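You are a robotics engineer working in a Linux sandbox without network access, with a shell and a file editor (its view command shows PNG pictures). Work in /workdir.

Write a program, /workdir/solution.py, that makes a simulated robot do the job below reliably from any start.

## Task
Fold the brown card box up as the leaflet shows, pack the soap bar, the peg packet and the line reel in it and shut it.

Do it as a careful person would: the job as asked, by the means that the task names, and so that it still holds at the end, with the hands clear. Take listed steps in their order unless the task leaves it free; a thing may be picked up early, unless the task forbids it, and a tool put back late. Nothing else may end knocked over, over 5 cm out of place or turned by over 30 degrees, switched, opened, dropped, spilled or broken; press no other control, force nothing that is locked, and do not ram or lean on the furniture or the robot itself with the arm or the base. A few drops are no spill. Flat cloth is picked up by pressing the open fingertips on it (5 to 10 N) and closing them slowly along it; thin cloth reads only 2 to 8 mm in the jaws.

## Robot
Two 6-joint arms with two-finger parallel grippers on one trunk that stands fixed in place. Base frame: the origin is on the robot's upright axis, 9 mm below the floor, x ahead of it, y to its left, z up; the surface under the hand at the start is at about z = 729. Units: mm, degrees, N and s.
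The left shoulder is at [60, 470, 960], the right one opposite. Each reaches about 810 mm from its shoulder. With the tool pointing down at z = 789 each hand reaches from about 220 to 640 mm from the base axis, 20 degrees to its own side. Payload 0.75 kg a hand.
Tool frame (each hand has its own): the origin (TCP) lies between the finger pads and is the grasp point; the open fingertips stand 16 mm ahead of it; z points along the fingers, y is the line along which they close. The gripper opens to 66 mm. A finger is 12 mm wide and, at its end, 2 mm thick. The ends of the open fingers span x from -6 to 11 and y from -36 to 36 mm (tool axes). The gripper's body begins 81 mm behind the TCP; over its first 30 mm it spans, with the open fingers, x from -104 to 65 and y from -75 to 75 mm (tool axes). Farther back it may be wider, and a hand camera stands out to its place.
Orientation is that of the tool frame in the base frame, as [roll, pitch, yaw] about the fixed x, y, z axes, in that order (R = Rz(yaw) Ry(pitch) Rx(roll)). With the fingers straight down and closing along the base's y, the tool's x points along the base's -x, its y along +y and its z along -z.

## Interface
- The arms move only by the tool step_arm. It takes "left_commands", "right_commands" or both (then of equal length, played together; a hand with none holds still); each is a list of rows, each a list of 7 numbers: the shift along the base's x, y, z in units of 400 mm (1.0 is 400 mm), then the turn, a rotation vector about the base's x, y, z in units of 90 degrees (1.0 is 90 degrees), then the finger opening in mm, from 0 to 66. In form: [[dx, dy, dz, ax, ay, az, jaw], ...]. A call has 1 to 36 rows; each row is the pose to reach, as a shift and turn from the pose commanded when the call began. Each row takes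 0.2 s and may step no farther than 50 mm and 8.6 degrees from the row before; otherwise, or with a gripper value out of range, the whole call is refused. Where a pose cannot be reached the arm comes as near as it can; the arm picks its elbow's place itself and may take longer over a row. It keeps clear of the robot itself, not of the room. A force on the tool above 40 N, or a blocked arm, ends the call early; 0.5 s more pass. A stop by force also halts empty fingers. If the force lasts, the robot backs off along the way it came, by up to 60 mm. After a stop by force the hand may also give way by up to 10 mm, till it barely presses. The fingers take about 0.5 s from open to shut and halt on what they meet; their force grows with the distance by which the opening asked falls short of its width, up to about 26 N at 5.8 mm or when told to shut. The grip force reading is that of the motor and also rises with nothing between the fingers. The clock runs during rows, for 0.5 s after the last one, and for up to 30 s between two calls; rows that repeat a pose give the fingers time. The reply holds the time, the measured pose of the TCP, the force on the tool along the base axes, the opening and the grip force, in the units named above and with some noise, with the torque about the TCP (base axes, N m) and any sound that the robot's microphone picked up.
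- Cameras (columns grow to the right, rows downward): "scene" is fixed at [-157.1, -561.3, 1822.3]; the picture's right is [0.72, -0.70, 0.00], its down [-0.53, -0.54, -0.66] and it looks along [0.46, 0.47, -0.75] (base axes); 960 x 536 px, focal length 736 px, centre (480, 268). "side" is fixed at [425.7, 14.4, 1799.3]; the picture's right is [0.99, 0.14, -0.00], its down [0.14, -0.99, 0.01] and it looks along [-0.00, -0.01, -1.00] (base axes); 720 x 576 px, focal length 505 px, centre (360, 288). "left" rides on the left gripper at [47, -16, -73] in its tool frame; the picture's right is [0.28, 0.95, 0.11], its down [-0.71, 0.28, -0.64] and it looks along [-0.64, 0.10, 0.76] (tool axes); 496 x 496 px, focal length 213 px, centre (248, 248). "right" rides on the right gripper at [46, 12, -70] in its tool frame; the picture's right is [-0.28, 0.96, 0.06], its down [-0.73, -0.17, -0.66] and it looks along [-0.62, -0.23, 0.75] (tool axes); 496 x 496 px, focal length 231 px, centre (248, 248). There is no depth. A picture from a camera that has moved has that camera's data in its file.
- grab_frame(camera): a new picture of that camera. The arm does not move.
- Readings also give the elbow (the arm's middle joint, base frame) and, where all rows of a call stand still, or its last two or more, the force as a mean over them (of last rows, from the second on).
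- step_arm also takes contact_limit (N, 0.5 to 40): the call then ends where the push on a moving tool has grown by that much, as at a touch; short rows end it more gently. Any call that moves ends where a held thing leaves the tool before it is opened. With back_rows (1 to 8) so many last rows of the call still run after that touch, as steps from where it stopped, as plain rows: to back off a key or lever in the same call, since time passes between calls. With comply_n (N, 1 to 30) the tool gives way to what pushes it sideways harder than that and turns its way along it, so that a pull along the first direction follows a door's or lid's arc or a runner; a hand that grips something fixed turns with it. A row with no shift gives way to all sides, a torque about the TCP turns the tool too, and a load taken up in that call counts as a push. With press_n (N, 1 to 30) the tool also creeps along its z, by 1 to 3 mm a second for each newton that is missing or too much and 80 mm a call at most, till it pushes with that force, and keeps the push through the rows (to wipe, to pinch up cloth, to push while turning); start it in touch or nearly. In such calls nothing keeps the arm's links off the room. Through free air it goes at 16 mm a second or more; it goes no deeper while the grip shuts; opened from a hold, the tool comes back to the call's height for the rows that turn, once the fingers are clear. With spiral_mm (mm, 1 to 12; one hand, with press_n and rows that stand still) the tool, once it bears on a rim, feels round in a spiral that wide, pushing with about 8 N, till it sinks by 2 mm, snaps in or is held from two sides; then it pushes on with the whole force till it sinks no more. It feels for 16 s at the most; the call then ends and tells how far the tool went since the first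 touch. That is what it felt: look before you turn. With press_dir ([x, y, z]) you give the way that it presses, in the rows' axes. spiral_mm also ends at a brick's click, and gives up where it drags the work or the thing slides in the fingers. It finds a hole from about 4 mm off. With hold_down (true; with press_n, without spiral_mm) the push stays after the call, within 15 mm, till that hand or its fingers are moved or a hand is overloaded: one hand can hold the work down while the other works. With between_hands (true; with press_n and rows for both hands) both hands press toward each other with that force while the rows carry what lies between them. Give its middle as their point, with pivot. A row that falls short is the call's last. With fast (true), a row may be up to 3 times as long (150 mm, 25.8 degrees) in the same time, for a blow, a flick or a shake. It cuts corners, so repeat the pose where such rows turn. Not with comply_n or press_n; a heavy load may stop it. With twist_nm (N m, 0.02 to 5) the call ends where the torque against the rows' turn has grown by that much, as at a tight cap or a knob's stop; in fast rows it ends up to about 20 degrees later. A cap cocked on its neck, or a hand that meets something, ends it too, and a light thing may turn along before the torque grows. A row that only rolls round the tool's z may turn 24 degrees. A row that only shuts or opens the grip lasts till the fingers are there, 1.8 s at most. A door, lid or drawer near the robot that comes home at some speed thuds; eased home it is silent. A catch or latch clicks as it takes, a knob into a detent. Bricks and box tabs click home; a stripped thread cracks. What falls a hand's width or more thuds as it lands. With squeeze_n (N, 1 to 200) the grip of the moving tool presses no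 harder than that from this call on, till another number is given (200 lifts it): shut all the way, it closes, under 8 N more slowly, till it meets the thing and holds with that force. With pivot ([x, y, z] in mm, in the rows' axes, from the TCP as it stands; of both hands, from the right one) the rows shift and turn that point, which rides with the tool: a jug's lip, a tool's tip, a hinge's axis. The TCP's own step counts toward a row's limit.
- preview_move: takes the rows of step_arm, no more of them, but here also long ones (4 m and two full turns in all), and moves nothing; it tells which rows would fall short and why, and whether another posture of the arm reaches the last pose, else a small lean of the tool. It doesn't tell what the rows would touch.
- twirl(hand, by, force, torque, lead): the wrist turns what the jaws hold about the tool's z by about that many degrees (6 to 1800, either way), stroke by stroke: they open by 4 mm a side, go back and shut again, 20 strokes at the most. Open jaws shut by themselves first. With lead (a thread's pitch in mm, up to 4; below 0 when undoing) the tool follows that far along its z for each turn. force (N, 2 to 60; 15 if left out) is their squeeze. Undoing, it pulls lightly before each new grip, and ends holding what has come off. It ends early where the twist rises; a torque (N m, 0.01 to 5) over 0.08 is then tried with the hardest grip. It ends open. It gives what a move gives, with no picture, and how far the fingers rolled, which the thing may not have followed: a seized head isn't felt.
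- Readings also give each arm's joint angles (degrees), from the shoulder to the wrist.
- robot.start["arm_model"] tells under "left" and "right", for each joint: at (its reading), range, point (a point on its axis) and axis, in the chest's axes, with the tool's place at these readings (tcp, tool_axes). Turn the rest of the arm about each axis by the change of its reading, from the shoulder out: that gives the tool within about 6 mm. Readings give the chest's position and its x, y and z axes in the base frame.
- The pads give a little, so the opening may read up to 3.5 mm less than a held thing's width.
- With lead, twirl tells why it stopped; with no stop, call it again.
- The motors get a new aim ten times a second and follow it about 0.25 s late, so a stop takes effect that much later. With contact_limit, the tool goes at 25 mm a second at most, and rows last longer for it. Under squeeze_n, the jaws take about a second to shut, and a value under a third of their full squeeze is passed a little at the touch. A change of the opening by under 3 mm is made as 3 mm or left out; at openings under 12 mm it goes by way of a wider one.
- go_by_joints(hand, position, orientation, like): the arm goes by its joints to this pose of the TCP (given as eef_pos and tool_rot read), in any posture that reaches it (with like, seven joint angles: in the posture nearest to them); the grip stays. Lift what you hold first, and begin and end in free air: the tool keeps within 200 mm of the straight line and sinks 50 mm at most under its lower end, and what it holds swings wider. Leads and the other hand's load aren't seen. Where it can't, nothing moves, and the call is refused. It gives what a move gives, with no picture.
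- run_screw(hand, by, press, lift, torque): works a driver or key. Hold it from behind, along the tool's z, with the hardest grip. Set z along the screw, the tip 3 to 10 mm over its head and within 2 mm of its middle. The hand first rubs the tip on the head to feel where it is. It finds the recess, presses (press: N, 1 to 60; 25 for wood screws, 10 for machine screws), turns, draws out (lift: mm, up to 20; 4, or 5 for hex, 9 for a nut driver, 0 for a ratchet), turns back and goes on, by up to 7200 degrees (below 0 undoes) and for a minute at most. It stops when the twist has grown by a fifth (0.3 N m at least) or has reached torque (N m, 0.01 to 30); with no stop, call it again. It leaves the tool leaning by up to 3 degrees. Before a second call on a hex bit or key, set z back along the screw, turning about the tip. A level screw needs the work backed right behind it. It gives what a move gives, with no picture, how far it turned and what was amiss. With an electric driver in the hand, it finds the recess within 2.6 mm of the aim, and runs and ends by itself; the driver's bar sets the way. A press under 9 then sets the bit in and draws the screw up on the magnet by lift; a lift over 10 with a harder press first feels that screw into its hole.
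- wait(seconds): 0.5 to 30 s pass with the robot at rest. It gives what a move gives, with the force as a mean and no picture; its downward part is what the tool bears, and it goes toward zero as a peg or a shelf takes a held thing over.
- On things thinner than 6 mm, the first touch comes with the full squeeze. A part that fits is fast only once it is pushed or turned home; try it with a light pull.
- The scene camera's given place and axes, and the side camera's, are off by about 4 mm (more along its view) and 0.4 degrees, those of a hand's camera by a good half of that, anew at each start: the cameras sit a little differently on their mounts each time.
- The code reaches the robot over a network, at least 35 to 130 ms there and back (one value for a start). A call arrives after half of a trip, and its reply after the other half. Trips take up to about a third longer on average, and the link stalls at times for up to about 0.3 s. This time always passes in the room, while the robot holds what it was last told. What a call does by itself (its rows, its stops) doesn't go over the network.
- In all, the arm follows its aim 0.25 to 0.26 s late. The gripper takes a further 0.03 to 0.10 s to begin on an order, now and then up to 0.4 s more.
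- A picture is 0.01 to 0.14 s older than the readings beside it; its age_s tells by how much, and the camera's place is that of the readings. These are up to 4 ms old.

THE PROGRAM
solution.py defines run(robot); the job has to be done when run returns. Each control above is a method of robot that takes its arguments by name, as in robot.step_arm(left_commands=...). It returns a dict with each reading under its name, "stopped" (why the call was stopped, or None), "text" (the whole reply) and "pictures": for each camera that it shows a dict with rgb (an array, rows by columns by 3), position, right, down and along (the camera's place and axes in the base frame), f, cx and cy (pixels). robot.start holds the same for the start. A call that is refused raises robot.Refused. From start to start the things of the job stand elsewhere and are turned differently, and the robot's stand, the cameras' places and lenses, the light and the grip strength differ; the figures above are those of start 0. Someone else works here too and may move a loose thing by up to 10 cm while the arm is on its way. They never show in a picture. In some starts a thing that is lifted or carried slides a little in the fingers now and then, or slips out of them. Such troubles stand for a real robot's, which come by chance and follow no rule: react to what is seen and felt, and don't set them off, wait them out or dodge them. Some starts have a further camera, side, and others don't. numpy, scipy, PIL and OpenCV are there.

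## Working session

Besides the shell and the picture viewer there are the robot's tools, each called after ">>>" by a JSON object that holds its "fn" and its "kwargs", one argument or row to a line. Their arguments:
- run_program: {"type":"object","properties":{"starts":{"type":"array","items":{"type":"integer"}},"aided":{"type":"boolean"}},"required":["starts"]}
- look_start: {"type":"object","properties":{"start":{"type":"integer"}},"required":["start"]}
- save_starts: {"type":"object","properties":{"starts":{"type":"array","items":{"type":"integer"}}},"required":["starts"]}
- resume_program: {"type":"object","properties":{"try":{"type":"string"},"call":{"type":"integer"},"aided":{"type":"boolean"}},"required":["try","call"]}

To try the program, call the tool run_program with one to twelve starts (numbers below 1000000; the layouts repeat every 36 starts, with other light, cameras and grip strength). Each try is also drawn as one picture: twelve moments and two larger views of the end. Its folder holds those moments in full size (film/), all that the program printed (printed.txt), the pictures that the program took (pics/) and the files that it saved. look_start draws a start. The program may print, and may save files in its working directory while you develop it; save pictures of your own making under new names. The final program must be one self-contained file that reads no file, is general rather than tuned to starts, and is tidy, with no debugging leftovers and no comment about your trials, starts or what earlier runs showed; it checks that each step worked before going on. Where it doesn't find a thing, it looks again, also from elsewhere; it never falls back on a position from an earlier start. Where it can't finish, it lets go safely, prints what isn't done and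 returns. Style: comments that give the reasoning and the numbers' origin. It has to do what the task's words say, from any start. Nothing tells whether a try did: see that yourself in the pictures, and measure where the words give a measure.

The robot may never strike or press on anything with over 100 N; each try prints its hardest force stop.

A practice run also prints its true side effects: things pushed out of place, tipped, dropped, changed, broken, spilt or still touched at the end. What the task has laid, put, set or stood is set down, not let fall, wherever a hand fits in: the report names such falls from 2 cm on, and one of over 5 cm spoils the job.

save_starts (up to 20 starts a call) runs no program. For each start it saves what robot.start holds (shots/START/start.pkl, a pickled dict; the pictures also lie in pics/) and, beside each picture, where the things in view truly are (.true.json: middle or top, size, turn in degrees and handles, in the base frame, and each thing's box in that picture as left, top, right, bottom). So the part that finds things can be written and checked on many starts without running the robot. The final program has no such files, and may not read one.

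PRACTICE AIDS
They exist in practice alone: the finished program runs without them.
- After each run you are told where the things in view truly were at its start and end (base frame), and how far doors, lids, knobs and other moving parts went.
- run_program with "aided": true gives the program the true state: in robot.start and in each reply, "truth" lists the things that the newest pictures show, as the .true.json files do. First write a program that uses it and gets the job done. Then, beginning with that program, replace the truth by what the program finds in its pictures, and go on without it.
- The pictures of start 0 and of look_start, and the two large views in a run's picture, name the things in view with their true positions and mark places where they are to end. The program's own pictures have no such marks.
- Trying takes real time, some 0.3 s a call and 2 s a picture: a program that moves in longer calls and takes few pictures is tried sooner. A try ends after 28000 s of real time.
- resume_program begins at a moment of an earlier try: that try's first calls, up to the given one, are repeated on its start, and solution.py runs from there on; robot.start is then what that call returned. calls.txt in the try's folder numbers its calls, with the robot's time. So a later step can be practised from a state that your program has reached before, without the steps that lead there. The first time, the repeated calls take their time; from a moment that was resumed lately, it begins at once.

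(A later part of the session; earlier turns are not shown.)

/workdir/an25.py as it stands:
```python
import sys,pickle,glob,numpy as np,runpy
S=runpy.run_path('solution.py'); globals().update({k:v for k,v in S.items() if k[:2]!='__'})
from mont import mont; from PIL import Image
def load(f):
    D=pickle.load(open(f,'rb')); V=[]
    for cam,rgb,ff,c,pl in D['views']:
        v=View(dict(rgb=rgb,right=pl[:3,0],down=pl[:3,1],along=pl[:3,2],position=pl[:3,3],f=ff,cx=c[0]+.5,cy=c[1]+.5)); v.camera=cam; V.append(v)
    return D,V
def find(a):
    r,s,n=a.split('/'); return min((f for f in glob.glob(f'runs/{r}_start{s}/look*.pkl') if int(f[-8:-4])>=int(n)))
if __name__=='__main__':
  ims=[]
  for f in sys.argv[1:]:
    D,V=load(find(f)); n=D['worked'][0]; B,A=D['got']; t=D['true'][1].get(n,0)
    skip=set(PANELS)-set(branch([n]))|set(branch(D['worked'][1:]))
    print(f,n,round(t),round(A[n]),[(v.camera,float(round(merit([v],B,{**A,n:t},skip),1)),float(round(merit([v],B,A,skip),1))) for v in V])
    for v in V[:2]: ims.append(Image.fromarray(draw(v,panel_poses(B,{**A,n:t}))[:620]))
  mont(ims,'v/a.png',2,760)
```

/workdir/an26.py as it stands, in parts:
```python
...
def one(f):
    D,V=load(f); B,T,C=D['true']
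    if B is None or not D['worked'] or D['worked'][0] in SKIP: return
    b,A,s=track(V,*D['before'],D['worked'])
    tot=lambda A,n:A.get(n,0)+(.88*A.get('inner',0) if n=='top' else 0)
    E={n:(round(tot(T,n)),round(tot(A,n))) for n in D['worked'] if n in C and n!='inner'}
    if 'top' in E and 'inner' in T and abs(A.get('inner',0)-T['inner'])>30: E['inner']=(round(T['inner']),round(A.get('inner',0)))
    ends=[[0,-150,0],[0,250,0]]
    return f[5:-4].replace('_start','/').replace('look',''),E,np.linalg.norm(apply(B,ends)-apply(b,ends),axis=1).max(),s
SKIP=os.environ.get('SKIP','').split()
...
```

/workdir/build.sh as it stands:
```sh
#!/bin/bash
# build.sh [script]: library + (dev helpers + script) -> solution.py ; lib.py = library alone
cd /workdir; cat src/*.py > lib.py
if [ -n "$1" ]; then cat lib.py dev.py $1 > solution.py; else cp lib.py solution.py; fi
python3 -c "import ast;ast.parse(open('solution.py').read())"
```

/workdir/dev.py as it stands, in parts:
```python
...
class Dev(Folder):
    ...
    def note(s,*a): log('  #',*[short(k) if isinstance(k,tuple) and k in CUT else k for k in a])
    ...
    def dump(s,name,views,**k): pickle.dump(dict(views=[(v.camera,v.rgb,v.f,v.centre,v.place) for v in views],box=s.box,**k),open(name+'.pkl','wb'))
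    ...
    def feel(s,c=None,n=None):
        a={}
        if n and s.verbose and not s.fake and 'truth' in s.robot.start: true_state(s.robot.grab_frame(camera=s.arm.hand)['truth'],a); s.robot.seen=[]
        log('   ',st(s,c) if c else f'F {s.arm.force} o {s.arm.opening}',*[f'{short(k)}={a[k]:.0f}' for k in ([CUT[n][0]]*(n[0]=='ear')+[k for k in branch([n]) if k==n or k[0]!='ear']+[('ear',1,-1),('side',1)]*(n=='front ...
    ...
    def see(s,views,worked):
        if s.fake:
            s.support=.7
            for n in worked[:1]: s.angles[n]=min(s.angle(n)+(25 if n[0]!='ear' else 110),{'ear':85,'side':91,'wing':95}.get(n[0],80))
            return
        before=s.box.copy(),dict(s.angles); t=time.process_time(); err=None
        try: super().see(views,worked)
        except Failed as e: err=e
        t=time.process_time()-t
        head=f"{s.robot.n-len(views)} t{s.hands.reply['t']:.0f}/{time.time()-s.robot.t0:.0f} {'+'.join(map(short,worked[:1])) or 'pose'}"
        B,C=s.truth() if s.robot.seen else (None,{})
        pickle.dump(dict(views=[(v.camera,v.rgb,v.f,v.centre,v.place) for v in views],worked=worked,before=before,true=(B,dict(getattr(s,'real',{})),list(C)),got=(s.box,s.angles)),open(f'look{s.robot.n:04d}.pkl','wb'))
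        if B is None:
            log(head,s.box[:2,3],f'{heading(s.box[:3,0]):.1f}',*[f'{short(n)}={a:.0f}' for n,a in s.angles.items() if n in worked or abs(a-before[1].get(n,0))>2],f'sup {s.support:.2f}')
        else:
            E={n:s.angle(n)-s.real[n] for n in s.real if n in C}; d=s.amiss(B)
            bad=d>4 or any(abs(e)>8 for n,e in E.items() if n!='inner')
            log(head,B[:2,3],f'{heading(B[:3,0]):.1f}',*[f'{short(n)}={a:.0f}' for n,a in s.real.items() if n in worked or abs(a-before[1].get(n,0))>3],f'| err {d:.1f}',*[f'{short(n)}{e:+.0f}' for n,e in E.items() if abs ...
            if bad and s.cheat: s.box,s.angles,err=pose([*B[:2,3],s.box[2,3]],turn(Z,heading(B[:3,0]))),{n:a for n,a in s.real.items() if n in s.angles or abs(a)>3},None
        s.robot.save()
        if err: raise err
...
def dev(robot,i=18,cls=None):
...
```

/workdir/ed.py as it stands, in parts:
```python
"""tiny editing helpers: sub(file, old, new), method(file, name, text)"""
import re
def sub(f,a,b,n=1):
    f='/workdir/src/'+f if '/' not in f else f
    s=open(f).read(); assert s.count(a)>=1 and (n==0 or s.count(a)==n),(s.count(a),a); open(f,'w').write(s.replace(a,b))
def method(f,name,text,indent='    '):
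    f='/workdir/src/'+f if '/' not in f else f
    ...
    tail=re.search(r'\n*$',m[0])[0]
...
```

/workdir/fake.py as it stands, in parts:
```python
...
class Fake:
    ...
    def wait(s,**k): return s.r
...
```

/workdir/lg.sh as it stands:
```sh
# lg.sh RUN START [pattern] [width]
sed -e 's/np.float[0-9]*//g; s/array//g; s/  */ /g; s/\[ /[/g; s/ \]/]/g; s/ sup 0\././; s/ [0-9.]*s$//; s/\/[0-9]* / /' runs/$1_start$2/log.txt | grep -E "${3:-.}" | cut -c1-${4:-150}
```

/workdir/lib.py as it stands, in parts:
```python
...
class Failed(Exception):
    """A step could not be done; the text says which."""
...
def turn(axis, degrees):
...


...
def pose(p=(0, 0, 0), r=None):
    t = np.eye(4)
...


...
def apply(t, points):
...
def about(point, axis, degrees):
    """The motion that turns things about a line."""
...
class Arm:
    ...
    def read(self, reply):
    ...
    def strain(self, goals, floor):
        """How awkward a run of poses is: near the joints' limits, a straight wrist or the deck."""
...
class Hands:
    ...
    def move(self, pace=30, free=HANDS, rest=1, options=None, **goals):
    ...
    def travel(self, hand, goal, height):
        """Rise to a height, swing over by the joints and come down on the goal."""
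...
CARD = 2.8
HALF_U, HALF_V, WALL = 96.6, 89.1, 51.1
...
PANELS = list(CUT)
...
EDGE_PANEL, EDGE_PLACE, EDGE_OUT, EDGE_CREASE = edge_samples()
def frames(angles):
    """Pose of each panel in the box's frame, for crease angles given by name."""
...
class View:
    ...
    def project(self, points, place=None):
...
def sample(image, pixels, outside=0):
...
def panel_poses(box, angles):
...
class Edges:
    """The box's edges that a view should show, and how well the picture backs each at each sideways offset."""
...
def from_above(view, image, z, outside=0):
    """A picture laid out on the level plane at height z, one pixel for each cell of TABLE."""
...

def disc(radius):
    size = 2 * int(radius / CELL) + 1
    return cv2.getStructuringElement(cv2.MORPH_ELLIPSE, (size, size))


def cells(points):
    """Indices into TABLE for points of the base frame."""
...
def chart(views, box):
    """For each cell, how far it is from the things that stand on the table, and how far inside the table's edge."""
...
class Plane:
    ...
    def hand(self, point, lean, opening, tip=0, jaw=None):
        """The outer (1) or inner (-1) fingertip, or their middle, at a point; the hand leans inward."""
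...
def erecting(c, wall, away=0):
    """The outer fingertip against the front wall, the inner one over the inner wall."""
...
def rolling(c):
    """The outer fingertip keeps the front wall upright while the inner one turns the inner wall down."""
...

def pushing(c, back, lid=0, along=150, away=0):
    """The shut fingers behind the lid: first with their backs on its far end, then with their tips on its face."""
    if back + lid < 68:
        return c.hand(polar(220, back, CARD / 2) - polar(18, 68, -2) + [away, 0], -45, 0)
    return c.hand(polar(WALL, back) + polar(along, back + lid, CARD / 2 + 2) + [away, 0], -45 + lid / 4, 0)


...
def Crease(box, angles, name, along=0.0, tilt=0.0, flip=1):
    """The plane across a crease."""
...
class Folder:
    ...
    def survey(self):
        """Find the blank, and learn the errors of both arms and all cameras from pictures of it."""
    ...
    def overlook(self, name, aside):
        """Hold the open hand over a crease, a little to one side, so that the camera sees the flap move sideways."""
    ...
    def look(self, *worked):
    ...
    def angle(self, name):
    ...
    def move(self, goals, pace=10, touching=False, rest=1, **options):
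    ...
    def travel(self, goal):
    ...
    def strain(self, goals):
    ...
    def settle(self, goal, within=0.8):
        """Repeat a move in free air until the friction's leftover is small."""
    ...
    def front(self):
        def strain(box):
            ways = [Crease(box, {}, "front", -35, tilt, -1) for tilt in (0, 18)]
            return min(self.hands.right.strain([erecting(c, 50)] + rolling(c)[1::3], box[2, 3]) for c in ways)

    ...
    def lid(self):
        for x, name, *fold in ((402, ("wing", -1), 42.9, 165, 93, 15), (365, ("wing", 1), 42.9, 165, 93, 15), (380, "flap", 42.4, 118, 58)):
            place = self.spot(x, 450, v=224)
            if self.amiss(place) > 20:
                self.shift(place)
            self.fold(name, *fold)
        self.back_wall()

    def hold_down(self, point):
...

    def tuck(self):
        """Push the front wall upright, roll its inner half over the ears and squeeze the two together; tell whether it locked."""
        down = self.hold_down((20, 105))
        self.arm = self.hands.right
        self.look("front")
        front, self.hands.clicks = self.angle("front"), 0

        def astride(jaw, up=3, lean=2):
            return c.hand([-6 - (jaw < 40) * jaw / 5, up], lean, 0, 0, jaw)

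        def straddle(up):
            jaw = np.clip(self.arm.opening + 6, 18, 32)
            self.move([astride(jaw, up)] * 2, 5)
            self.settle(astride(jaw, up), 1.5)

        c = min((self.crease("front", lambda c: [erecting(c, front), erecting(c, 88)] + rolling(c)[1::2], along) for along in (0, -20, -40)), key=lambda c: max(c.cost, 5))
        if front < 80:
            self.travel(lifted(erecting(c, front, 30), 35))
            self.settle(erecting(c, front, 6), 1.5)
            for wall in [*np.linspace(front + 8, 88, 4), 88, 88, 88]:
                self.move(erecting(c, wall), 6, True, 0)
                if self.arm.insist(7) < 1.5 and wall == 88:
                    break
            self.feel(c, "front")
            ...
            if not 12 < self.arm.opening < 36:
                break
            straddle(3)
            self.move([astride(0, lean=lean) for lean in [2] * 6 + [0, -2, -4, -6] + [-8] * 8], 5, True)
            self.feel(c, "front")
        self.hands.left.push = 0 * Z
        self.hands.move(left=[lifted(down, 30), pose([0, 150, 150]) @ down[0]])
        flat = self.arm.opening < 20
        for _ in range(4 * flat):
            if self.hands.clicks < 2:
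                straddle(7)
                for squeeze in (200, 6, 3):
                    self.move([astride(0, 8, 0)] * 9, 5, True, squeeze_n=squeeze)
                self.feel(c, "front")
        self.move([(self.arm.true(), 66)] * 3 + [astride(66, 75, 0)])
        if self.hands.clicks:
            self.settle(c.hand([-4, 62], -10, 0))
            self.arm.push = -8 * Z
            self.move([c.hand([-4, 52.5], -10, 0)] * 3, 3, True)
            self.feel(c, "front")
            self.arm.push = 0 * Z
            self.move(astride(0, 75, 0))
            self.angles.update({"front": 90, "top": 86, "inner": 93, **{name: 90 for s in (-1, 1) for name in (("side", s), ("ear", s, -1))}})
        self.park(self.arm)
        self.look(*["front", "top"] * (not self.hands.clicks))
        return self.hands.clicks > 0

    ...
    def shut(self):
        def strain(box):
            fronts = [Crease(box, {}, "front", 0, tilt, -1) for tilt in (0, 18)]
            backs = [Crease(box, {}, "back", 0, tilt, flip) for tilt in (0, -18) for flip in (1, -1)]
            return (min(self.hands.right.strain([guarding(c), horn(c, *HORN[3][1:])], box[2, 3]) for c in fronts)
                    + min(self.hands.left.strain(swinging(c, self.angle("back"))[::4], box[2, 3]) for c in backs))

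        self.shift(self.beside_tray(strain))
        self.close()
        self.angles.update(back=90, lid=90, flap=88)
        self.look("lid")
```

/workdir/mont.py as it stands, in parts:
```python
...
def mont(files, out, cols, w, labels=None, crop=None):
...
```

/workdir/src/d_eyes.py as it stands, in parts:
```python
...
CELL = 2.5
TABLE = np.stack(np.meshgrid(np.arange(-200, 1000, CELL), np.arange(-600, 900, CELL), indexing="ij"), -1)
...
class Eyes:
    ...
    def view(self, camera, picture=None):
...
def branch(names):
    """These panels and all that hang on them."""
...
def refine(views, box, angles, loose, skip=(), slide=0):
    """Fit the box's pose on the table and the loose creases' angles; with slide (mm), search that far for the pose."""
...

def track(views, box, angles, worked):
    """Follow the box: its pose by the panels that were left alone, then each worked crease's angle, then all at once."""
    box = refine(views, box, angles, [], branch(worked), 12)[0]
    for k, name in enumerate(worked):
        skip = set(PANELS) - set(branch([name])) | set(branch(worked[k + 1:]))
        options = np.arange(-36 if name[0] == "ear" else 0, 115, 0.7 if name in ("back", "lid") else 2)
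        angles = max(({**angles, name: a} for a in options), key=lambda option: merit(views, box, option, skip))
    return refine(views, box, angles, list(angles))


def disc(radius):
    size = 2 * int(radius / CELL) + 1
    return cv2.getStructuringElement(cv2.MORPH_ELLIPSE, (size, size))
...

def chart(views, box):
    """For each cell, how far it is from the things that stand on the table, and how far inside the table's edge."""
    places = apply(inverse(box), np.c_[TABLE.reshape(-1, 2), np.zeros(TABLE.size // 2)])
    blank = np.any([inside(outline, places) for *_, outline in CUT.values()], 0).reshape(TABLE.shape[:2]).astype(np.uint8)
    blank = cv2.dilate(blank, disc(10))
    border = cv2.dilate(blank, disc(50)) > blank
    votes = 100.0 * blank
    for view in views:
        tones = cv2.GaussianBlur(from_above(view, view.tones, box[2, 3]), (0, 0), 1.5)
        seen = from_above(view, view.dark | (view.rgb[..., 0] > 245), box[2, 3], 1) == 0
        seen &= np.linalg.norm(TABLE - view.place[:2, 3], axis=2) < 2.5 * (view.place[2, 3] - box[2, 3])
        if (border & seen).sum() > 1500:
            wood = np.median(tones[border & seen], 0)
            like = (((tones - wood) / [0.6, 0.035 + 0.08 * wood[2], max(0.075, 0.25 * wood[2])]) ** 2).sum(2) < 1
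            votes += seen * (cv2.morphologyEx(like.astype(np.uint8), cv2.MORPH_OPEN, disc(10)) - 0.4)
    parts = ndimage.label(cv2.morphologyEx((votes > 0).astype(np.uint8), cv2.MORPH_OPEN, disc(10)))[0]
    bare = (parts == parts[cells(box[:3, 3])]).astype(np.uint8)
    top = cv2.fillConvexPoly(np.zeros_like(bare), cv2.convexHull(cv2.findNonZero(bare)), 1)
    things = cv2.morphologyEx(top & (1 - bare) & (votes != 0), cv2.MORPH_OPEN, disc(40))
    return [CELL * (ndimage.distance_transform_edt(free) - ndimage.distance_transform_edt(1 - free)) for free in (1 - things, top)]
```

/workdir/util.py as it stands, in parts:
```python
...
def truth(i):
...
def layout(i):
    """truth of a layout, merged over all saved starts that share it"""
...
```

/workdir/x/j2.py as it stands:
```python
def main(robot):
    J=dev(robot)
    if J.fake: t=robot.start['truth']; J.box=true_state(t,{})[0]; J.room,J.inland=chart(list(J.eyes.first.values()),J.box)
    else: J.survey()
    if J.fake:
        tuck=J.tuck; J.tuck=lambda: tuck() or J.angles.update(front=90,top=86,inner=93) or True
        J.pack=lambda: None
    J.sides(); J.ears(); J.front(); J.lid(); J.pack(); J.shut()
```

```bash
cd /workdir && cat > /tmp/e.py <<'EOF'
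from ed import *
F='d_eyes.py'
method(F,'merit','''
def merit(views, box, angles, name, later=()):
    """How much of the edges that move with a crease the views do show, less what is missing."""
    panels = panel_poses(box, angles)
    edges = [Edges(view, view.place, panels, 1, set(PANELS) - set(branch([name])) | set(branch(later))) for view in views]
    moving = ~EDGE_CREASE | (EDGE_PANEL != PANELS.index(name))
    return sum((e.weight * moving[e.index]) @ (e.score.max(1, initial=0) - 0.35) for e in edges)
''','')
method(F,'track','''
def track(views, box, angles, worked):
    """Follow the box: its pose by the panels that were left alone, then each worked crease's angle, then all at once."""
    box = refine(views, box, angles, [], branch(worked), 12)[0]
    for k, name in enumerate(worked):
        span = np.arange(-36 if name[0] == "ear" else 0, 115, 0.7 if name in ("back", "lid") else 2)
        options = [{name: a} for a in span]
        if name == "top":
            options = [{"top": a * share, "inner": a * (1 - share)} for a in span for share in (1, 0.55, 0.1)]
        angles = max(({**angles, **option} for option in options), key=lambda option: merit(views, box, option, name, worked[k + 1:]))
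    return refine(views, box, angles, list(angles))
''','')
sub('/workdir/an25.py',"    skip=set(PANELS)-set(branch([n]))|set(branch(D['worked'][1:]))\n","    skip=n\n")
sub('/workdir/an26.py',"-T['inner'])>30","-T['inner'])>12")
EOF
python3 /tmp/e.py; ./build.sh x/j2.py; time python3 an26.py 116 114; python3 an25.py 116/30/0933 116/6/1020
```

```text
446 looks; >3: 48 >6: 37 >12: 33
114/1/0372 inner -1>13; 114/1/0389 inner 0>13; 114/12/0411 inner 11>54; 114/22/0398 inner 9>25; 114/22/0435 inner 12>24; 114/30/0392 inner 23>43; 114/30/0407 inner 25>41; 114/30/0484 front 52>38; 114/35/0348 inner -1>14; 114/35/0365 inner 1>14; 114/35/0382 inner 1>17; 114/35/0412 inner 1>38; 114/4/0401 inner 1>15; 114/4/0448 top 85>106 inner 2>50; 116/1/0632 top 102>95 inner 79>94; 116/1/0726 inner 79>100; 116/1/0823 front 52>110 top 102>15 inner 79>14; 116/17/0398 inner -1>13; 116/17/0415 inner 3>23; 116/17/0437 inner 4>30; 116/17/1033 lid 93>81; 116/21/0424 inner 5>18; 116/21/0980 lid 92>103; 116/30/0394 inner 5>35; 116/35/0515 inner 10>37; 116/4/0490 inner 1>14; 116/4/0506 inner 1>15; 116/4/0525 inner 1>17; 116/6/0387 inner -1>14; 116/6/0405 inner 1>15; 116/6/0424 inner 0>16; 116/6/0443 inner 0>18; 116/6/1020 lid 92>78
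s 74 -0.5 0.6 | w 26 -0.3 0.5 | f 7 -1.3 0.7 | t 23 -1.0 1.5 | e 58 -0.2 1.0 | 116/30/0933 lid 93 87 [('left', -5.6, 5.6), ('left', -7.1, 3.6), ('scene', 0.7, 13.5), ('side', 11.8, 28.3)]
116/6/1020 lid 92 79 [('left', -5.1, 5.7), ('left', -5.6, 5.6), ('scene', 3.1, 7.1), ('side', -0.7, 18.2)]
real	4m16.792s
user	8m5.342s
sys	0m2.419s
```

View /workdir/v/a.png

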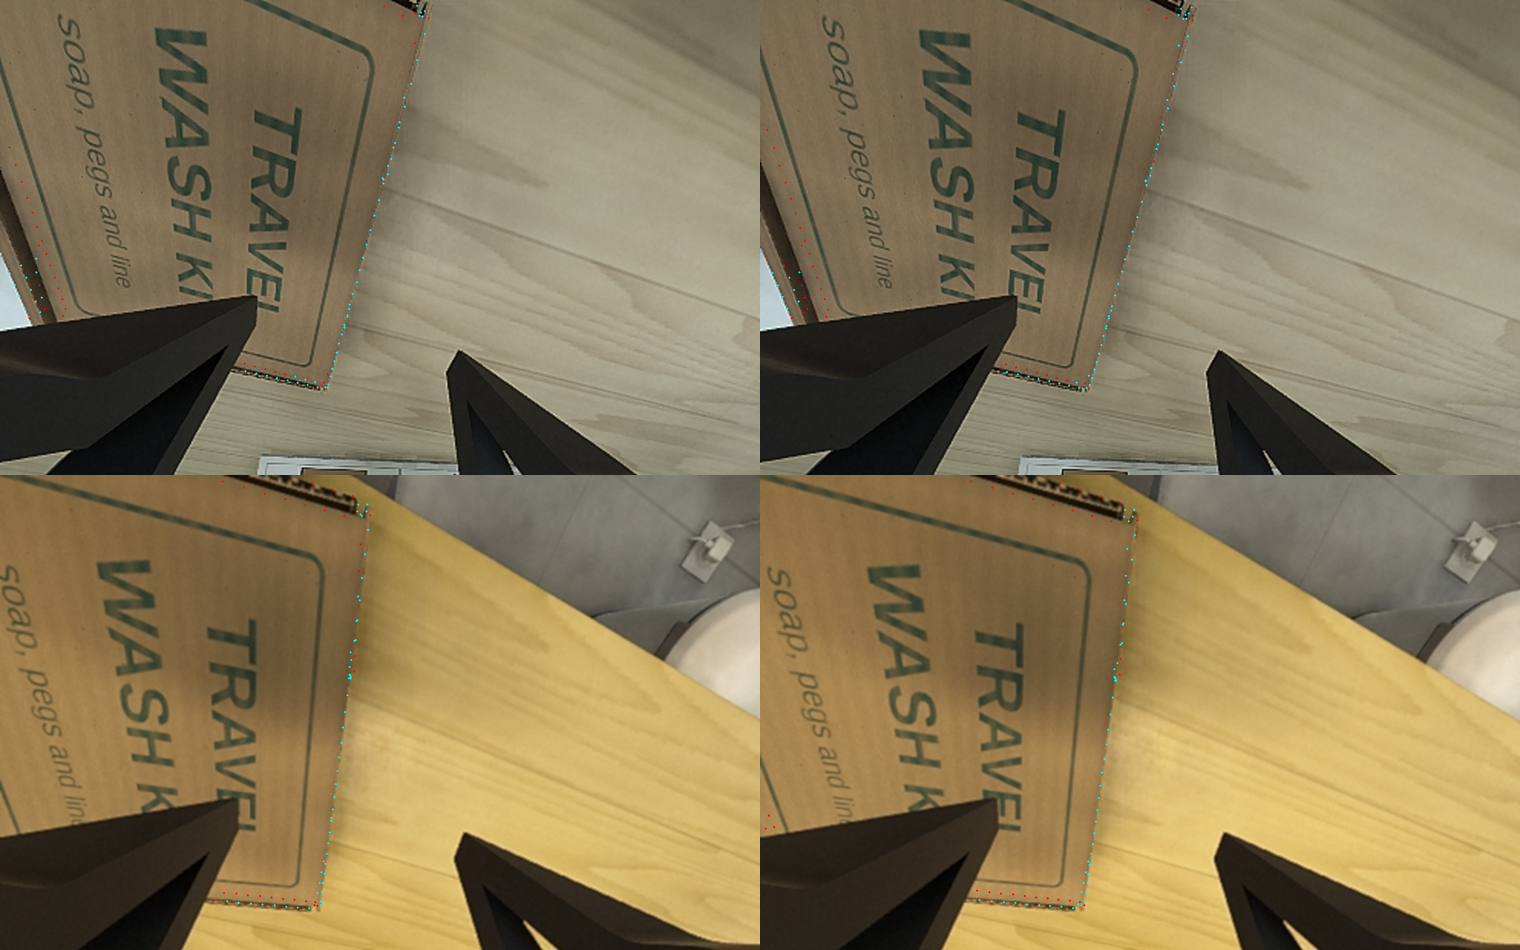

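```bash
cd /workdir && cat > /tmp/e.py <<'EOF'
from ed import *
F='d_eyes.py'
sub(F,'moving = ~EDGE_CREASE | (EDGE_PANEL != PANELS.index(name))','moving = ~EDGE_CREASE | ~np.isin(EDGE_PANEL, [PANELS.index(name), PANELS.index("inner")])')
sub(F,'(1, 0.55, 0.1)','(1, 0.1)')
sub('/workdir/an26.py',"D['worked'][0] in SKIP","(SKIP and D['worked'][0] not in SKIP)")
EOF
python3 /tmp/e.py; ./build.sh x/j2.py; SKIP="top front" python3 an26.py 116 114; for s in 1 4 6 12 21 30 35 17; do echo == $s; sh lg.sh 116 $s '' 150 | awk '/crease top/{f=1} /crease front/{f=0} f' | grep -v 'crease\|MOVE\|# \[' | sed 's/P \[.*\] o/o/; s/ in .* out [^ ]*//; s/^[0-9]* t[0-9]* top \[.*\] [-0-9.]*/=>/; s/|.*//' | head -7 | tr '\n' ';'; echo; done
```

```text
130 looks; >3: 16 >6: 14 >12: 13
114/22/0435 inner 12>0; 114/30/0375 inner 20>1; 114/30/0392 inner 23>43; 114/30/0407 inner 25>1; 114/30/0484 front 52>38; 116/1/0632 inner 79>97; 116/1/0726 inner 79>3; 116/1/0823 front 52>110 top 102>15 inner 79>14; 116/17/0398 inner -1>13; 116/17/0437 inner 4>30; 116/21/0389 inner 2>17; 116/35/0498 inner 10>41
f 1 -1.0 0.0 | t 24 -0.6 1.3 | == 1
 # bite -2.4 -3.6 -2.8 61.0 57.0; (-0.3) o 57.0 g 0.1 ; (46.8) o 51.1 g 5.2 top=23 inner=27 ;=> inner=10 top=8 ; (-0.4) o 60.3 g 7.3 ; (52.2) o 48.1 g 4.3 top=24 inner=52 ;=> inner=26 top=10 ;
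== 4
 # bite -1.9 -3.0 -2.3 61.2 59.1; (2.0) o 59.1 g 0.1 ; (50.3) o 52.8 g 5.9 top=36 inner=15 ;=> top=16 ; (2.1) o 61.4 g 4.6 ; (53.6) o 51.9 g 4.4 top=57 inner=13 ;=> top=31 ;
== 6
 # bite -2.5 -3.5 -2.9 61.6 57.7; (-2.1) o 57.7 g 1.6 ; (51.9) o 53.5 g 5.7 top=38 inner=13 ;=> top=17 ; (-1.3) o 61.6 g 5.2 ; (52.2) o 51.4 g 3.7 top=60 inner=13 ;=> top=32 ;
== 12
 # bite -2.8 -4.1 -3.3 61.2 57.1; (-2.4) o 57.1 g 0.9 ; (47.1) o 47.5 g 0.1 top=4 inner=12 ;=> inner=12 top=4 ; (-1.7) o 60.7 g 9.2 ; (52.5) o 49.9 g 2.8 top=14 inner=59 ;=> inner=32 top=6 ;
== 21
 # bite -2.3 -3.5 -3.0 61.4 59.0; (-0.4) o 59.0 g 0.1 ; (50.3) o 52.6 g 6.1 top=35 inner=15 ;=> top=16 ; (-0.3) o 61.8 g 6.0 ; (53.3) o 51.4 g 6.8 top=58 inner=16 ;=> inner=5 top=31 ;
== 30
 # bite -1.9 -3.2 -2.6 61.6 59.1; (-0.4) o 59.1 g 0.8 ; (52.5) o 51.8 g 3.6 top=35 inner=15 ;=> top=15 ; (-0.0) o 61.9 g 6.3 ; (52.4) o 51.0 g 5.0 top=57 inner=16 ;=> inner=6 top=30 ;
== 35
 # bite -2.5 -3.1 -2.9 60.8 58.8; (-2.5) o 58.8 g 7.6 ; (50.1) o 49.6 g 0.0 top=7 inner=-1 ;=> top=7 ; # bite -2.6 -3.6 -3.1 61.2 57.6; (-2.7) o 57.6 g 0.7 ; (50.9) o 52.0 g 2.3 top=36 inner=21 ;
== 17
 # bite -2.4 -3.5 -2.8 61.4 57.5; (-1.6) o 57.5 g 1.9 ; (47.1) o 52.8 g 5.4 top=34 inner=15 ;=> top=14 ; (-1.1) o 60.6 g 6.2 ; (50.0) o 49.9 g 0.0 top=44 inner=15 ;=> inner=3 top=21 ;
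```

```bash
cd /workdir && for s in 4 6 21 30 35 17; do sh lg.sh 116 $s '' 150 | grep -B3 ' back \[' | cut -c1-100 | grep -v 'flap \['; done; sed -n '952,966p' runs/116_start4/calls.txt | cut -c1-330; grep -h 'o [0-9.]* g [23][0-9]' runs/116_start*/log.txt | awk '{for(i=1;i<NF;i++) if($i=="g") printf "%s ",$(i+1)}'; ls runs/116_start4/film
```

```text
 MOVE 1688.3 row 15 (left hand): the held thing left the tool; the commanded [] 29 [320. 370. 811.]
 F [-4.6 -1.8 4.7] o 0.0 back=0 lid=-0 flap=68 w-=97 w+=98 
 MOVE 1708.6 row 28 (left hand): the force on the tool passed its limit at 40 [] 36 [275. 186. 827.]
967 t1714 back [384.9 226.2] 0.2 w-=97 back=0 s-=92 w+=98 inner=94 e--=90 e+-=90 top=85 | err 0.5 s-
 # (1, 1, 25) 0 [-0. 0.4 -0.9]
 F [-7. -0.8 5.3] o 1.8 back=87 lid=6 w+=99 
868 t1566 back [380. 212.1] 1.6 back=34 | err 1.0.80
 # (-1, -1, -45) 0 [-0. 0.7 -0.7]
 F [-5.2 -1.6 4.3] o 1.8 back=86 lid=7 w-=94 
830 t1512 back [377.6 216.1] 0.9 back=34 top=83 front=90 | err 1.2 inner-3 top+4 front-3.84
 # (-1, -1, -45) 0 [-0. 0.7 -0.7]
 F [2.2 -0.7 5.] o 1.7 back=87 lid=6 w-=96 
808 t1495 back [378.7 206.5] 1.5 back=35 inner=98 | err 0.9 inner+4 top-3.84
 # (1, 1, 25) 0 [-0. 0.4 -0.9]
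 F [-6.6 -1.7 5.1] o 1.8 back=89 lid=1 w-=97 w+=98 
912 t1696 back [381.1 214.6] 1.8 back=36 front=90 | err 0.6.81
 # (-1, -1, -45) 0 [-0. 0.7 -0.7]
 F [1.8 -1.1 7.4] o 2.1 back=53 lid=-0 w-=99 
869 t1583 back [379.5 212.5] 1.9 back=19 | err 1.7.82
952 1676.9 s step_arm
953 1676.9 s grab_frame
954 1677.0 s grab_frame
955 1677.0 s grab_frame
956 1683.8 s step_arm
957 1688.3 s step_arm
958 1689.0 s go_by_joints
959 1689.8 s go_by_joints
960 1693.9 s step_arm
961 1702.5 s wait
962 1702.5 s grab_frame
963 1708.6 s step_arm
964 1709.4 s go_by_joints
965 1710.2 s go_by_joints
966 1712.7 s step_arm
30.2 33.6 24.6 21.8 32.9 33.0 24.7 22.6 26.8 22.9 29.7 25.3 21.2 27.9 26.2 20.6 26.7 25.5 33.1 23.8 00_0s.png
01_146s.png
02_506s.png
03_791s.png
04_1062s.png
05_1223s.png
06_1458s.png
07_1650s.png
08_1757s.png
09_1943s.png
10_1977s.png
11_1979s.png
```

```bash
cd /workdir && cat util.py | head -30; cat > an29.py <<'EOF'
# chart check on all surveys: least room on the true tray's outline should be about 0
from an25 import *; import util
def loadS(f):
    return load(f)
ims=[]
for f in sorted(glob.glob('runs/11*_start*/survey.pkl'))+sorted(glob.glob('runs/1[2-9]*_start*/survey.pkl')):
    i=int(f.split('start')[1].split('/')[0]); D,V=load(f); room,inland=chart(V,D['box']); t=util.layout(i%36).get('small white tray')
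    if not t: continue
    L,W=np.array(t['size'][:2])/2-3; ring=np.array([[a*L,b*W,0] for a in np.linspace(-1,1,9) for b in np.linspace(-1,1,9) if max(abs(a),abs(b))==1])@turn(Z,t['yaw']).T+t['centre']
    ring=ring[ring[:,1]>ring[:,1].max()-70]; r=room[cells(ring)]; print(f[5:-11],f'{r.min():.0f} {r.max():.0f}',end='; ')
    if f[5:-11] in sys.argv:
        for v in V[:2]:
            im=from_above(v,v.rgb,D['box'][2,3]).copy(); im[abs(room)<3]=(255,0,0); im[abs(inland)<3]=(0,0,255); im[cells(ring)]=(0,255,0); ims.append(Image.fromarray(im[100:420,60:500]))
if ims: mont(ims,'v/a.png',2,660)
EOF
python3 an29.py 116_start6 116_start1
```

```text
import json,glob,pickle,numpy as np,cv2
from PIL import Image
def truth(i):
    T={}
    for f in glob.glob(f'/workdir/shots/{i}/pics/*.true.json'):
        for t in json.load(open(f))['things']: T[t['name'].replace('brown card box ','')]=t
    return T
def start(i): return pickle.load(open(f'/workdir/shots/{i}/start.pkl','rb'))
def loadpic(f):
    f=f.replace('.png','')
    p=json.load(open(f+'.json'))
    for k in ('position','right','down','along'): p[k]=np.array(p[k])
    p['rgb']=np.array(Image.open(f+'.png').convert('RGB')); return p
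def proj(p,X):
    d=X-p['position']; z=d@p['along']
    return np.stack([p['cx']+p['f']*(d@p['right'])/z,p['cy']+p['f']*(d@p['down'])/z],-1)
def boxframe(T):
    b=T['brown card box']; c=np.array(b['centre'])
    a=np.radians(b['yaw'])
    if 'left back ear' in T and 'right front ear' in T and 'left front ear' in T and 'right back ear' in T:
        v=np.array(T['left back ear']['centre'])+T['right back ear']['centre']-np.array(T['left front ear']['centre'])-T['right front ear']['centre']
        a=np.arctan2(-v[0],v[1])
    return c,np.array([[np.cos(a),-np.sin(a),0],[np.sin(a),np.cos(a),0],[0,0,1]])
def rect(p,c,R,s=2,ur=(-170,170),vr=(-230,380),z=1.5):
    v,u=np.meshgrid(np.arange(vr[1],vr[0],-1/s),np.arange(ur[1],ur[0],-1/s))
    X=np.stack([u,v,np.full_like(u,z)],-1)@R.T+c
    q=(proj(p,X)-0.5).astype(np.float32)
    return cv2.remap(p['rgb'],q[...,0],q[...,1],cv2.INTER_CUBIC)
def layout(i):
    """truth of a layout, merged over all saved starts that share it"""
115_start11 -11 10; 115_start13 -12 10; 115_start17 -8 11; 115_start21 -10 16; 115_start30 -6 17; 115_start31 -10 12; 115_start4 -12 6; 115_start6 -7 58; 116_start1 -16 17; 116_start12 -20 2; 116_start17 -8 11; 116_start21 -10 16; 116_start30 -6 17; 116_start35 -25 6; 116_start4 -12 6; 116_start6 -5 61; 
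```

View /workdir/v/a.png

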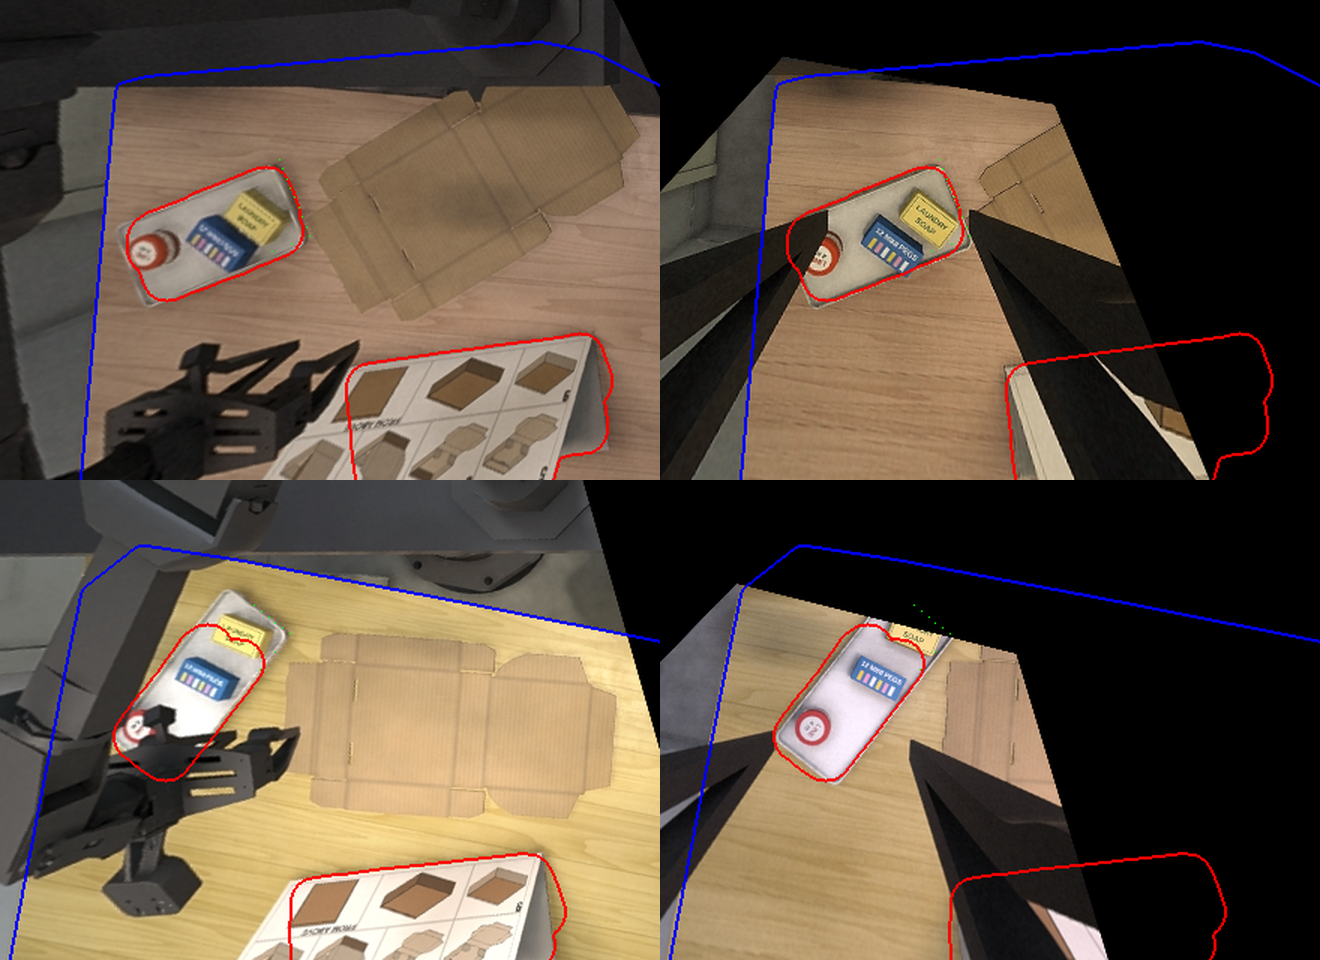

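```bash
cd /workdir && python3 - <<'EOF'
from util import *
S=[]
for i in list(range(36))+list(range(100,108)):
    t=truth(i).get('small white tray')
    if t: S.append([*t['size'],*t['centre'][:2]])
S=np.array(S); print(S.min(0),S.max(0)); print(sorted(set(map(tuple,S[:,:2].round().astype(int).tolist()))))
EOF
```

```text
[ 125.  279.   12.  333. -400.] [146. 324.  14. 567. -41.]
[(125, 290), (126, 294), (126, 298), (127, 303), (128, 312), (128, 317), (130, 289), (130, 299), (130, 300), (131, 291), (132, 286), (132, 324), (133, 294), (133, 303), (133, 324), (134, 300), (135, 307), (136, 279), (136, 297), (137, 301), (138, 301), (138, 302), (139, 282), (140, 303), (141, 302), (141, 309), (142, 287), (142, 324), (143, 289), (144, 282), (144, 315), (145, 287), (146, 285), (146, 296)]
```

```bash
cd /workdir && cat > /tmp/e.py <<'EOF'
from ed import *
F='d_eyes.py'
sub(F,'def chart(views, box):','''def tray_in(covered):
    """The oblong of a tray's size that stands out best from a map of the covered cells."""
    def outside(points, yaw, length, width):
        return (abs(points @ turn(Z, yaw)[:2, :2]) - [length / 2, width / 2]).max(-1)

    offsets, found = CELL * np.dstack(np.mgrid[-80:81, -80:81]), []
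    for shape in np.mgrid[0:180:3, 280:326:15, 128:149:10].reshape(3, -1).T:
        out = outside(offsets, *shape)
        weights = np.float32(0.3 * (out < 0) - 1.2 * np.sign(out) * (abs(out) < 15))
        _, fit, _, (j, i) = cv2.minMaxLoc(cv2.matchTemplate(covered[:420, :340], weights, cv2.TM_CCORR))
        found.append((fit, *shape, i + 80, j + 80))
    _, *shape, i, j = max(found)
    return outside(TABLE - TABLE[i, j], *shape) < 0


def chart(views, box):''')
sub(F,'''    things = cv2.morphologyEx(top & (1 - bare) & (votes != 0), cv2.MORPH_OPEN, disc(40))
''','''    covered = top & (1 - bare) & (votes != 0)
    things = cv2.morphologyEx(covered, cv2.MORPH_OPEN, disc(40)) | tray_in(np.float32(covered) - bare)
''')
EOF
python3 /tmp/e.py; ./build.sh x/j2.py; time python3 an29.py
```

```text
115_start11 -11 -6; 115_start13 -15 5; 115_start17 -8 -2; 115_start21 -10 5; 115_start30 -9 4; 115_start31 -15 2; 115_start4 -12 -8; 115_start6 -9 -2; 116_start1 -16 5; 116_start12 -22 -8; 116_start17 -13 -7; 116_start21 -10 5; 116_start30 -9 4; 116_start35 -25 -8; 116_start4 -12 -8; 116_start6 -9 -2; 
real	0m51.700s
user	0m52.766s
sys	0m1.008s
```

```bash
cd /workdir && cat > /tmp/e.py <<'EOF'
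from ed import *
F='d_eyes.py'
sub(F,'''    things = cv2.morphologyEx(covered, cv2.MORPH_OPEN, disc(40)) | tray_in(np.float32(covered) - bare)
''','''    tray = np.uint8(tray_in(np.float32(covered) - bare))
    things = tray | (cv2.morphologyEx(covered, cv2.MORPH_OPEN, disc(40)) > cv2.dilate(tray, disc(30)))
''')
sub(F,'def disc(radius):','''def lid_slope(views, box):
    """The lid's angle over the rim at which two views agree best about its print, and how well they do."""
    grid = np.dstack(np.mgrid[-85:85, 150:300, 0:1]) - CARD / 2 * Z

    def likeness(slope):
        points = apply(box @ frames({"back": 88, "lid": 92 - slope})["lid"], grid)
        a, b = [ndimage.gaussian_laplace(sample(view.tones, view.project(points))[..., 0], 1.5) for view in views]
        seen = cv2.dilate(sum(sample(view.dark, view.project(points), 1) for view in views), disc(12)) == 0
        return a[seen] @ b[seen] / (np.linalg.norm(a[seen]) * np.linalg.norm(b[seen]) + 0.1)

    return max((likeness(slope), slope) for slope in np.arange(-3, 15, 0.5))[::-1]


def disc(radius):''')
F='f_job.py'
sub(F,'[erecting(c, front), erecting(c, 88)] + rolling(c)[1::2], along) for along in (0, -20, -40))','[erecting(c, front), erecting(c, 88)] + rolling(c)[1::2] + [astride(c, 32)], along) for along in (-30, -45, -60))')
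sub(F,'''        def astride(jaw, up=3, lean=2):
            return c.hand([-6 - (jaw < 40) * jaw / 5, up], lean, 0, 0, jaw)

''','')
s=open('/workdir/src/f_job.py').read()
import re
s=re.sub(r'astride\((?!c,)','astride(c, ',s); open('/workdir/src/f_job.py','w').write(s)
sub(F,'Crease(box, {}, "front", -35, tilt, -1)','Crease(box, {}, "front", -45, tilt, -1)')
sub(F,'[erecting(c, 50)] + rolling(c)[1::3], box','[erecting(c, 50)] + rolling(c)[1::3] + [astride(c, 32)], box')
sub('e_fold.py','def pushing(','''def astride(c, jaw, up=3, lean=2):
    return c.hand([-6 - (jaw < 40) * jaw / 5, up], lean, 0, 0, jaw)


def pushing(''')
sub(F,'''        for _ in range(4 * flat):
            if self.hands.clicks < 2:
                straddle(7)
                for squeeze in (200, 6, 3):
                    self.move([astride(c, 0, 8, 0)] * 9, 5, True, squeeze_n=squeeze)
                self.feel(c, "front")
''','''        for attempt in range(4 * flat):
            if self.hands.clicks < 2:
                straddle(7)
                for squeeze in (200, 6, 3):
                    self.move([astride(c, 0, 8, 0)] * 9, 5, True, squeeze_n=squeeze)
                self.feel(c, "front")
            if attempt and not self.hands.clicks:
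                self.arm = self.hands.left
                self.seat(Crease(self.box, {}, "front", 82, -22, -1), 48)
                self.arm = self.hands.right
''')
sub(F,'''            self.settle(c.hand([-4, 62], -10, 0))
            self.arm.push = -8 * Z
            self.move([c.hand([-4, 52.5], -10, 0)] * 3, 3, True)
            self.feel(c, "front")
            self.arm.push = 0 * Z
            self.move(astride(c, 0, 75, 0))
''','''            self.seat(c, -10)
''')
sub(F,'    def tuck(self):','''    def seat(self, c, lean):
        """Press on the front wall's top with shut fingers, which drives the tabs down."""
        away = c.hand([-4 - 2 * lean, 90], lean, 0)
        self.travel(away)
        self.settle(c.hand([-4, 64], lean, 0))
        self.move(c.hand([-4, 54], lean, 0), 3, True, 0)
        self.arm.push = -10 * Z
        self.move([c.hand([-4, 52.5], lean, 0)] * 3, 3, True)
        self.feel(c, "front")
        self.arm.push = 0 * Z
        self.move([c.hand([-4, 66], lean, 0), away], 15)

    def tuck(self):''')
method(F,'back_wall','''
    def back_wall(self, s):
        """Take the box by a side and tip it over its back crease while the table holds the lid."""
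        hinge = apply(self.box, [0, HALF_V, 0])

        def held(way, tipped, jaw=0, back=0):
            t = Crease(self.box, self.angles, ("side", s), 25, *way).hand([0, 15], 0, 0)[0] @ pose(-back * Z)
            return pose(min(tipped / 5, 3) * Z) @ about(hinge, self.box[:3, 0], -tipped) @ t, jaw

        def cost(way):
            return max(self.strain([held(way, 0)]), self.arm.strain([held(way, a) for a in range(0, 91, 15)], self.box[2, 3]))

        way = min([(s * tilt, flip) for tilt in (25, 35, 15, 45) for flip in (1, -1)], key=cost)
        self.note(s, way, cost(way), held(way, 0)[0][:3, 2])
        self.travel(held(way, 0, 40, 60))
        self.move([held(way, 0, 40)] + [held(way, 0)] * 5 + [held(way, a) for a in np.linspace(0, 90, 20)], 20, True)
        self.robot.wait(seconds=8)
        self.feel(None, "back")
        if self.arm.opening > 0.8:
            self.move([held(way, a) for a in np.linspace(90, 0, 14)] + [held(way, 0, 30)] * 3 + [held(way, 0, 30, 70)], 15)
        self.look("back")
''')
sub(F,'''        self.back_wall()
''','''        for s in (1, -1, 1, -1):
            if self.angle("back") < 18:
                self.back_wall(s)
        if self.angle("back") < 14:
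            raise Failed("the back wall does not rise")
''')
sub(F,'''        self.look("lid")
''','''        views = [self.overlook("base", aside) for aside in (-110, -10)]
        self.dump("end", views)
        self.note("lid", lid_slope(views, self.box))
''')
EOF
python3 /tmp/e.py; ./build.sh x/j2.py; python3 an29.py; for i in 12 1; do python3 fake.py $i; grep -E 'beside|FAIL|crease (front|back)|# (-?1 |lid)' /tmp/fk/log.txt | cut -c1-100; done
python3 - <<'EOF'
from lib import *
c=Crease(np.eye(4),{},'front',82,-22,-1); print(c.hand([-4,54],48,0)[0].round(2)); c=Crease(np.eye(4),{},'front',-45,10,-1); print(astride(c,0)[0].round(2))
EOF
cat > x/t1.py <<'EOF'
def main(robot):
    J=dev(robot); J.tuck()
EOF
./build.sh x/t1.py; sed -n '551p' runs/116_start1/calls.txt
```

```text
115_start11 -9 -6; 115_start13 -15 5; 115_start17 -8 -2; 115_start21 -8 5; 115_start30 -9 4; 115_start31 -15 2; 115_start4 -12 -8; 115_start6 -9 -2; 116_start1 -15 5; 116_start12 -22 -8; 116_start17 -13 -6; 116_start21 -8 5; 116_start30 -9 4; 116_start35 -15 -8; 116_start4 -12 -8; 116_start6 -9 -2; 12 ok 466 972
  # crease front 1.5 (0, -1)
  # crease front 1.4 (0, -1)
  # beside [345. 166.] 25 11
  # crease front 18.9 (18, -1)
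  # crease front 12.4 (18, -1)
  # crease front 10.6 (18, -1)
  # 1 (25, 1) 0 [ 0.   0.4 -0.9]
  # beside [345. 162.] 5 0
  # crease front 0.3 (0, -1)
  # crease back 0.4 (0, 1)
  # lid (np.float64(14.5), np.float32(0.9648992))
1 ok 488 1011
  # crease front 2.0 (0, -1)
  # crease front 2.0 (0, -1)
  # beside [315. 138.] 35 6
  # crease front 9.7 (18, -1)
  # crease front 5.2 (18, -1)
  # crease front 4.3 (10, -1)
  # 1 (25, 1) 0 [ 0.   0.4 -0.9]
  # beside [345. 158.] 5 0
  # crease front 0.4 (0, -1)
  # crease back 0.6 (0, 1)
  # lid (np.float64(-1.5), np.float32(0.88914734))
[[ -0.93   0.    -0.37  87.07]
 [  0.28   0.67  -0.69 -73.8 ]
 [  0.25  -0.74  -0.62  64.18]
 [  0.     0.     0.     1.  ]]
[[-9.800e-01  0.000e+00  1.700e-01 -3.951e+01]
 [-1.000e-02  1.000e+00 -3.000e-02 -8.250e+01]
 [-1.700e-01 -3.000e-02 -9.800e-01  2.021e+01]
 [ 0.000e+00  0.000e+00  0.000e+00  1.000e+00]]
551 999.5 s grab_frame
```

```bash
cd /workdir && sed -i 's/{s.robot.n-len(views)} t/{s.robot.n-len(views)+1} t/' dev.py && ./build.sh x/t1.py; sed -n '552p' runs/116_start1/calls.txt
```

```text
552 1001.9 s step_arm
```

>>> {"fn": "resume_program", "kwargs": {
  "try": "116_start1",
  "call": 552,
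  "aided": true
}}

```text
start 1: the program ran to its end; ended at 1201 s after 126 calls; force stops 1, the hardest at 40 N; side effects: none; picture: runs/117_start1/film.png
truly, at the start (base frame, mm): brown card box middle [383.0, 274.0, 712.0], turned 31.0 degrees; soap bar middle [397.0, -5.0, 725.0], turned 52.0 degrees; brown card box inside top [383.0, 276.0, 713.0], turned 31.0 degrees; peg packet middle [440.0, -62.0, 726.0], turned 53.0 degrees; line reel middle [451.0, -174.0, 726.0], turned -112.0 degrees; brown card box right side middle [489.0, 337.0, 712.0], turned to -0.0 degrees (shut 90.0, open 0.0); brown card box right back ear middle [430.0, 435.0, 712.0], turned to 0.0 degrees (shut 90.0, open 0.0); small white tray middle [430.0, -88.0, 717.0], turned -158.0 degrees; brown card box left front ear middle [337.0, 113.0, 712.0], turned to -0.0 degrees (shut 90.0, open 0.0); brown card box back wall middle [325.0, 373.0, 712.0], turned to -0.0 degrees (shut 90.0, open 0.0); brown card box right front ear middle [547.0, 238.0, 712.0], turned to -0.0 degrees (shut 90.0, open 0.0); card box leaflet middle [718.0, 343.0, 843.0], turned -82.0 degrees; brown card box front wall middle [442.0, 176.0, 712.0], turned to -0.0 degrees (shut 90.0, open 0.0); brown card box right lid wing middle [363.0, 527.0, 712.0], turned to 0.0 degrees (shut 90.0, open 0.0); brown card box wall top middle [457.0, 151.0, 712.0], turned to -0.0 degrees (shut 90.0, open 0.0); brown card box lid middle [269.0, 467.0, 712.0], turned to -0.0 degrees (shut 90.0, open 0.0)
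truly, at the end (base frame, mm): brown card box middle [302.0, 134.0, 712.0], turned 33.0 degrees; soap bar middle [404.0, -14.0, 725.0], turned 53.0 degrees; brown card box inside top [301.0, 136.0, 714.0], turned 33.0 degrees; peg packet middle [447.0, -70.0, 726.0], turned 54.0 degrees; line reel middle [459.0, -181.0, 726.0], turned -111.0 degrees; brown card box inner wall middle [355.0, 53.0, 765.0], turned to 82.4 degrees (shut 90.0, open 0.0); brown card box wall top middle [368.0, 33.0, 756.0], turned to 32.1 degrees (shut 90.0, open 0.0); brown card box front wall middle [360.0, 46.0, 732.0], turned to 52.2 degrees (shut 90.0, open 0.0); brown card box right front ear middle [407.0, 98.0, 738.0], turned to 86.7 degrees (shut 90.0, open 0.0); brown card box left front ear middle [293.0, 24.0, 738.0], turned to 86.3 degrees (shut 90.0, open 0.0); brown card box right side middle [383.0, 187.0, 738.0], turned to 89.2 degrees (shut 90.0, open 0.0); brown card box left side middle [221.0, 81.0, 738.0], turned to 88.6 degrees (shut 90.0, open 0.0); small white tray middle [443.0, -101.0, 717.0], turned -157.0 degrees; brown card box right back ear middle [311.0, 246.0, 738.0], turned to 84.1 degrees (shut 90.0, open 0.0); brown card box left back ear middle [196.0, 171.0, 738.0], turned to 84.6 degrees (shut 90.0, open 0.0); brown card box back wall middle [239.0, 230.0, 712.0], turned to -0.0 degrees (shut 90.0, open 0.0)
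truly, parts that move: brown card box right side turns from 90 (shut) to 0 (open) degrees: -0 at the start, -0 to 149.1 on the way, 89.2 at the end; brown card box right back ear turns from 90 (shut) to 0 (open) degrees: 0 at the start, -32 to 143.8 on the way, 84.1 at the end; brown card box left front ear turns from 90 (shut) to 0 (open) degrees: -0 at the start, -29.8 to 144 on the way, 86.3 at the end; brown card box back wall turns from 90 (shut) to 0 (open) degrees: -0 at the start, -1.2 to 1.6 on the way, -0 at the end; brown card box right front ear turns from 90 (shut) to 0 (open) degrees: -0 at the start, -31.5 to 140.5 on the way, 86.7 at the end; brown card box front wall turns from 90 (shut) to 0 (open) degrees: -0 at the start, -0.2 to 90.6 on the way, 52.2 at the end; brown card box right lid wing turns from 90 (shut) to 0 (open) degrees: 0 at the start, 0 to 0.4 on the way, 0.4 at the end; brown card box wall top turns from 90 (shut) to 0 (open) degrees: -0 at the start, -0 to 60 on the way, 32.1 at the end
```

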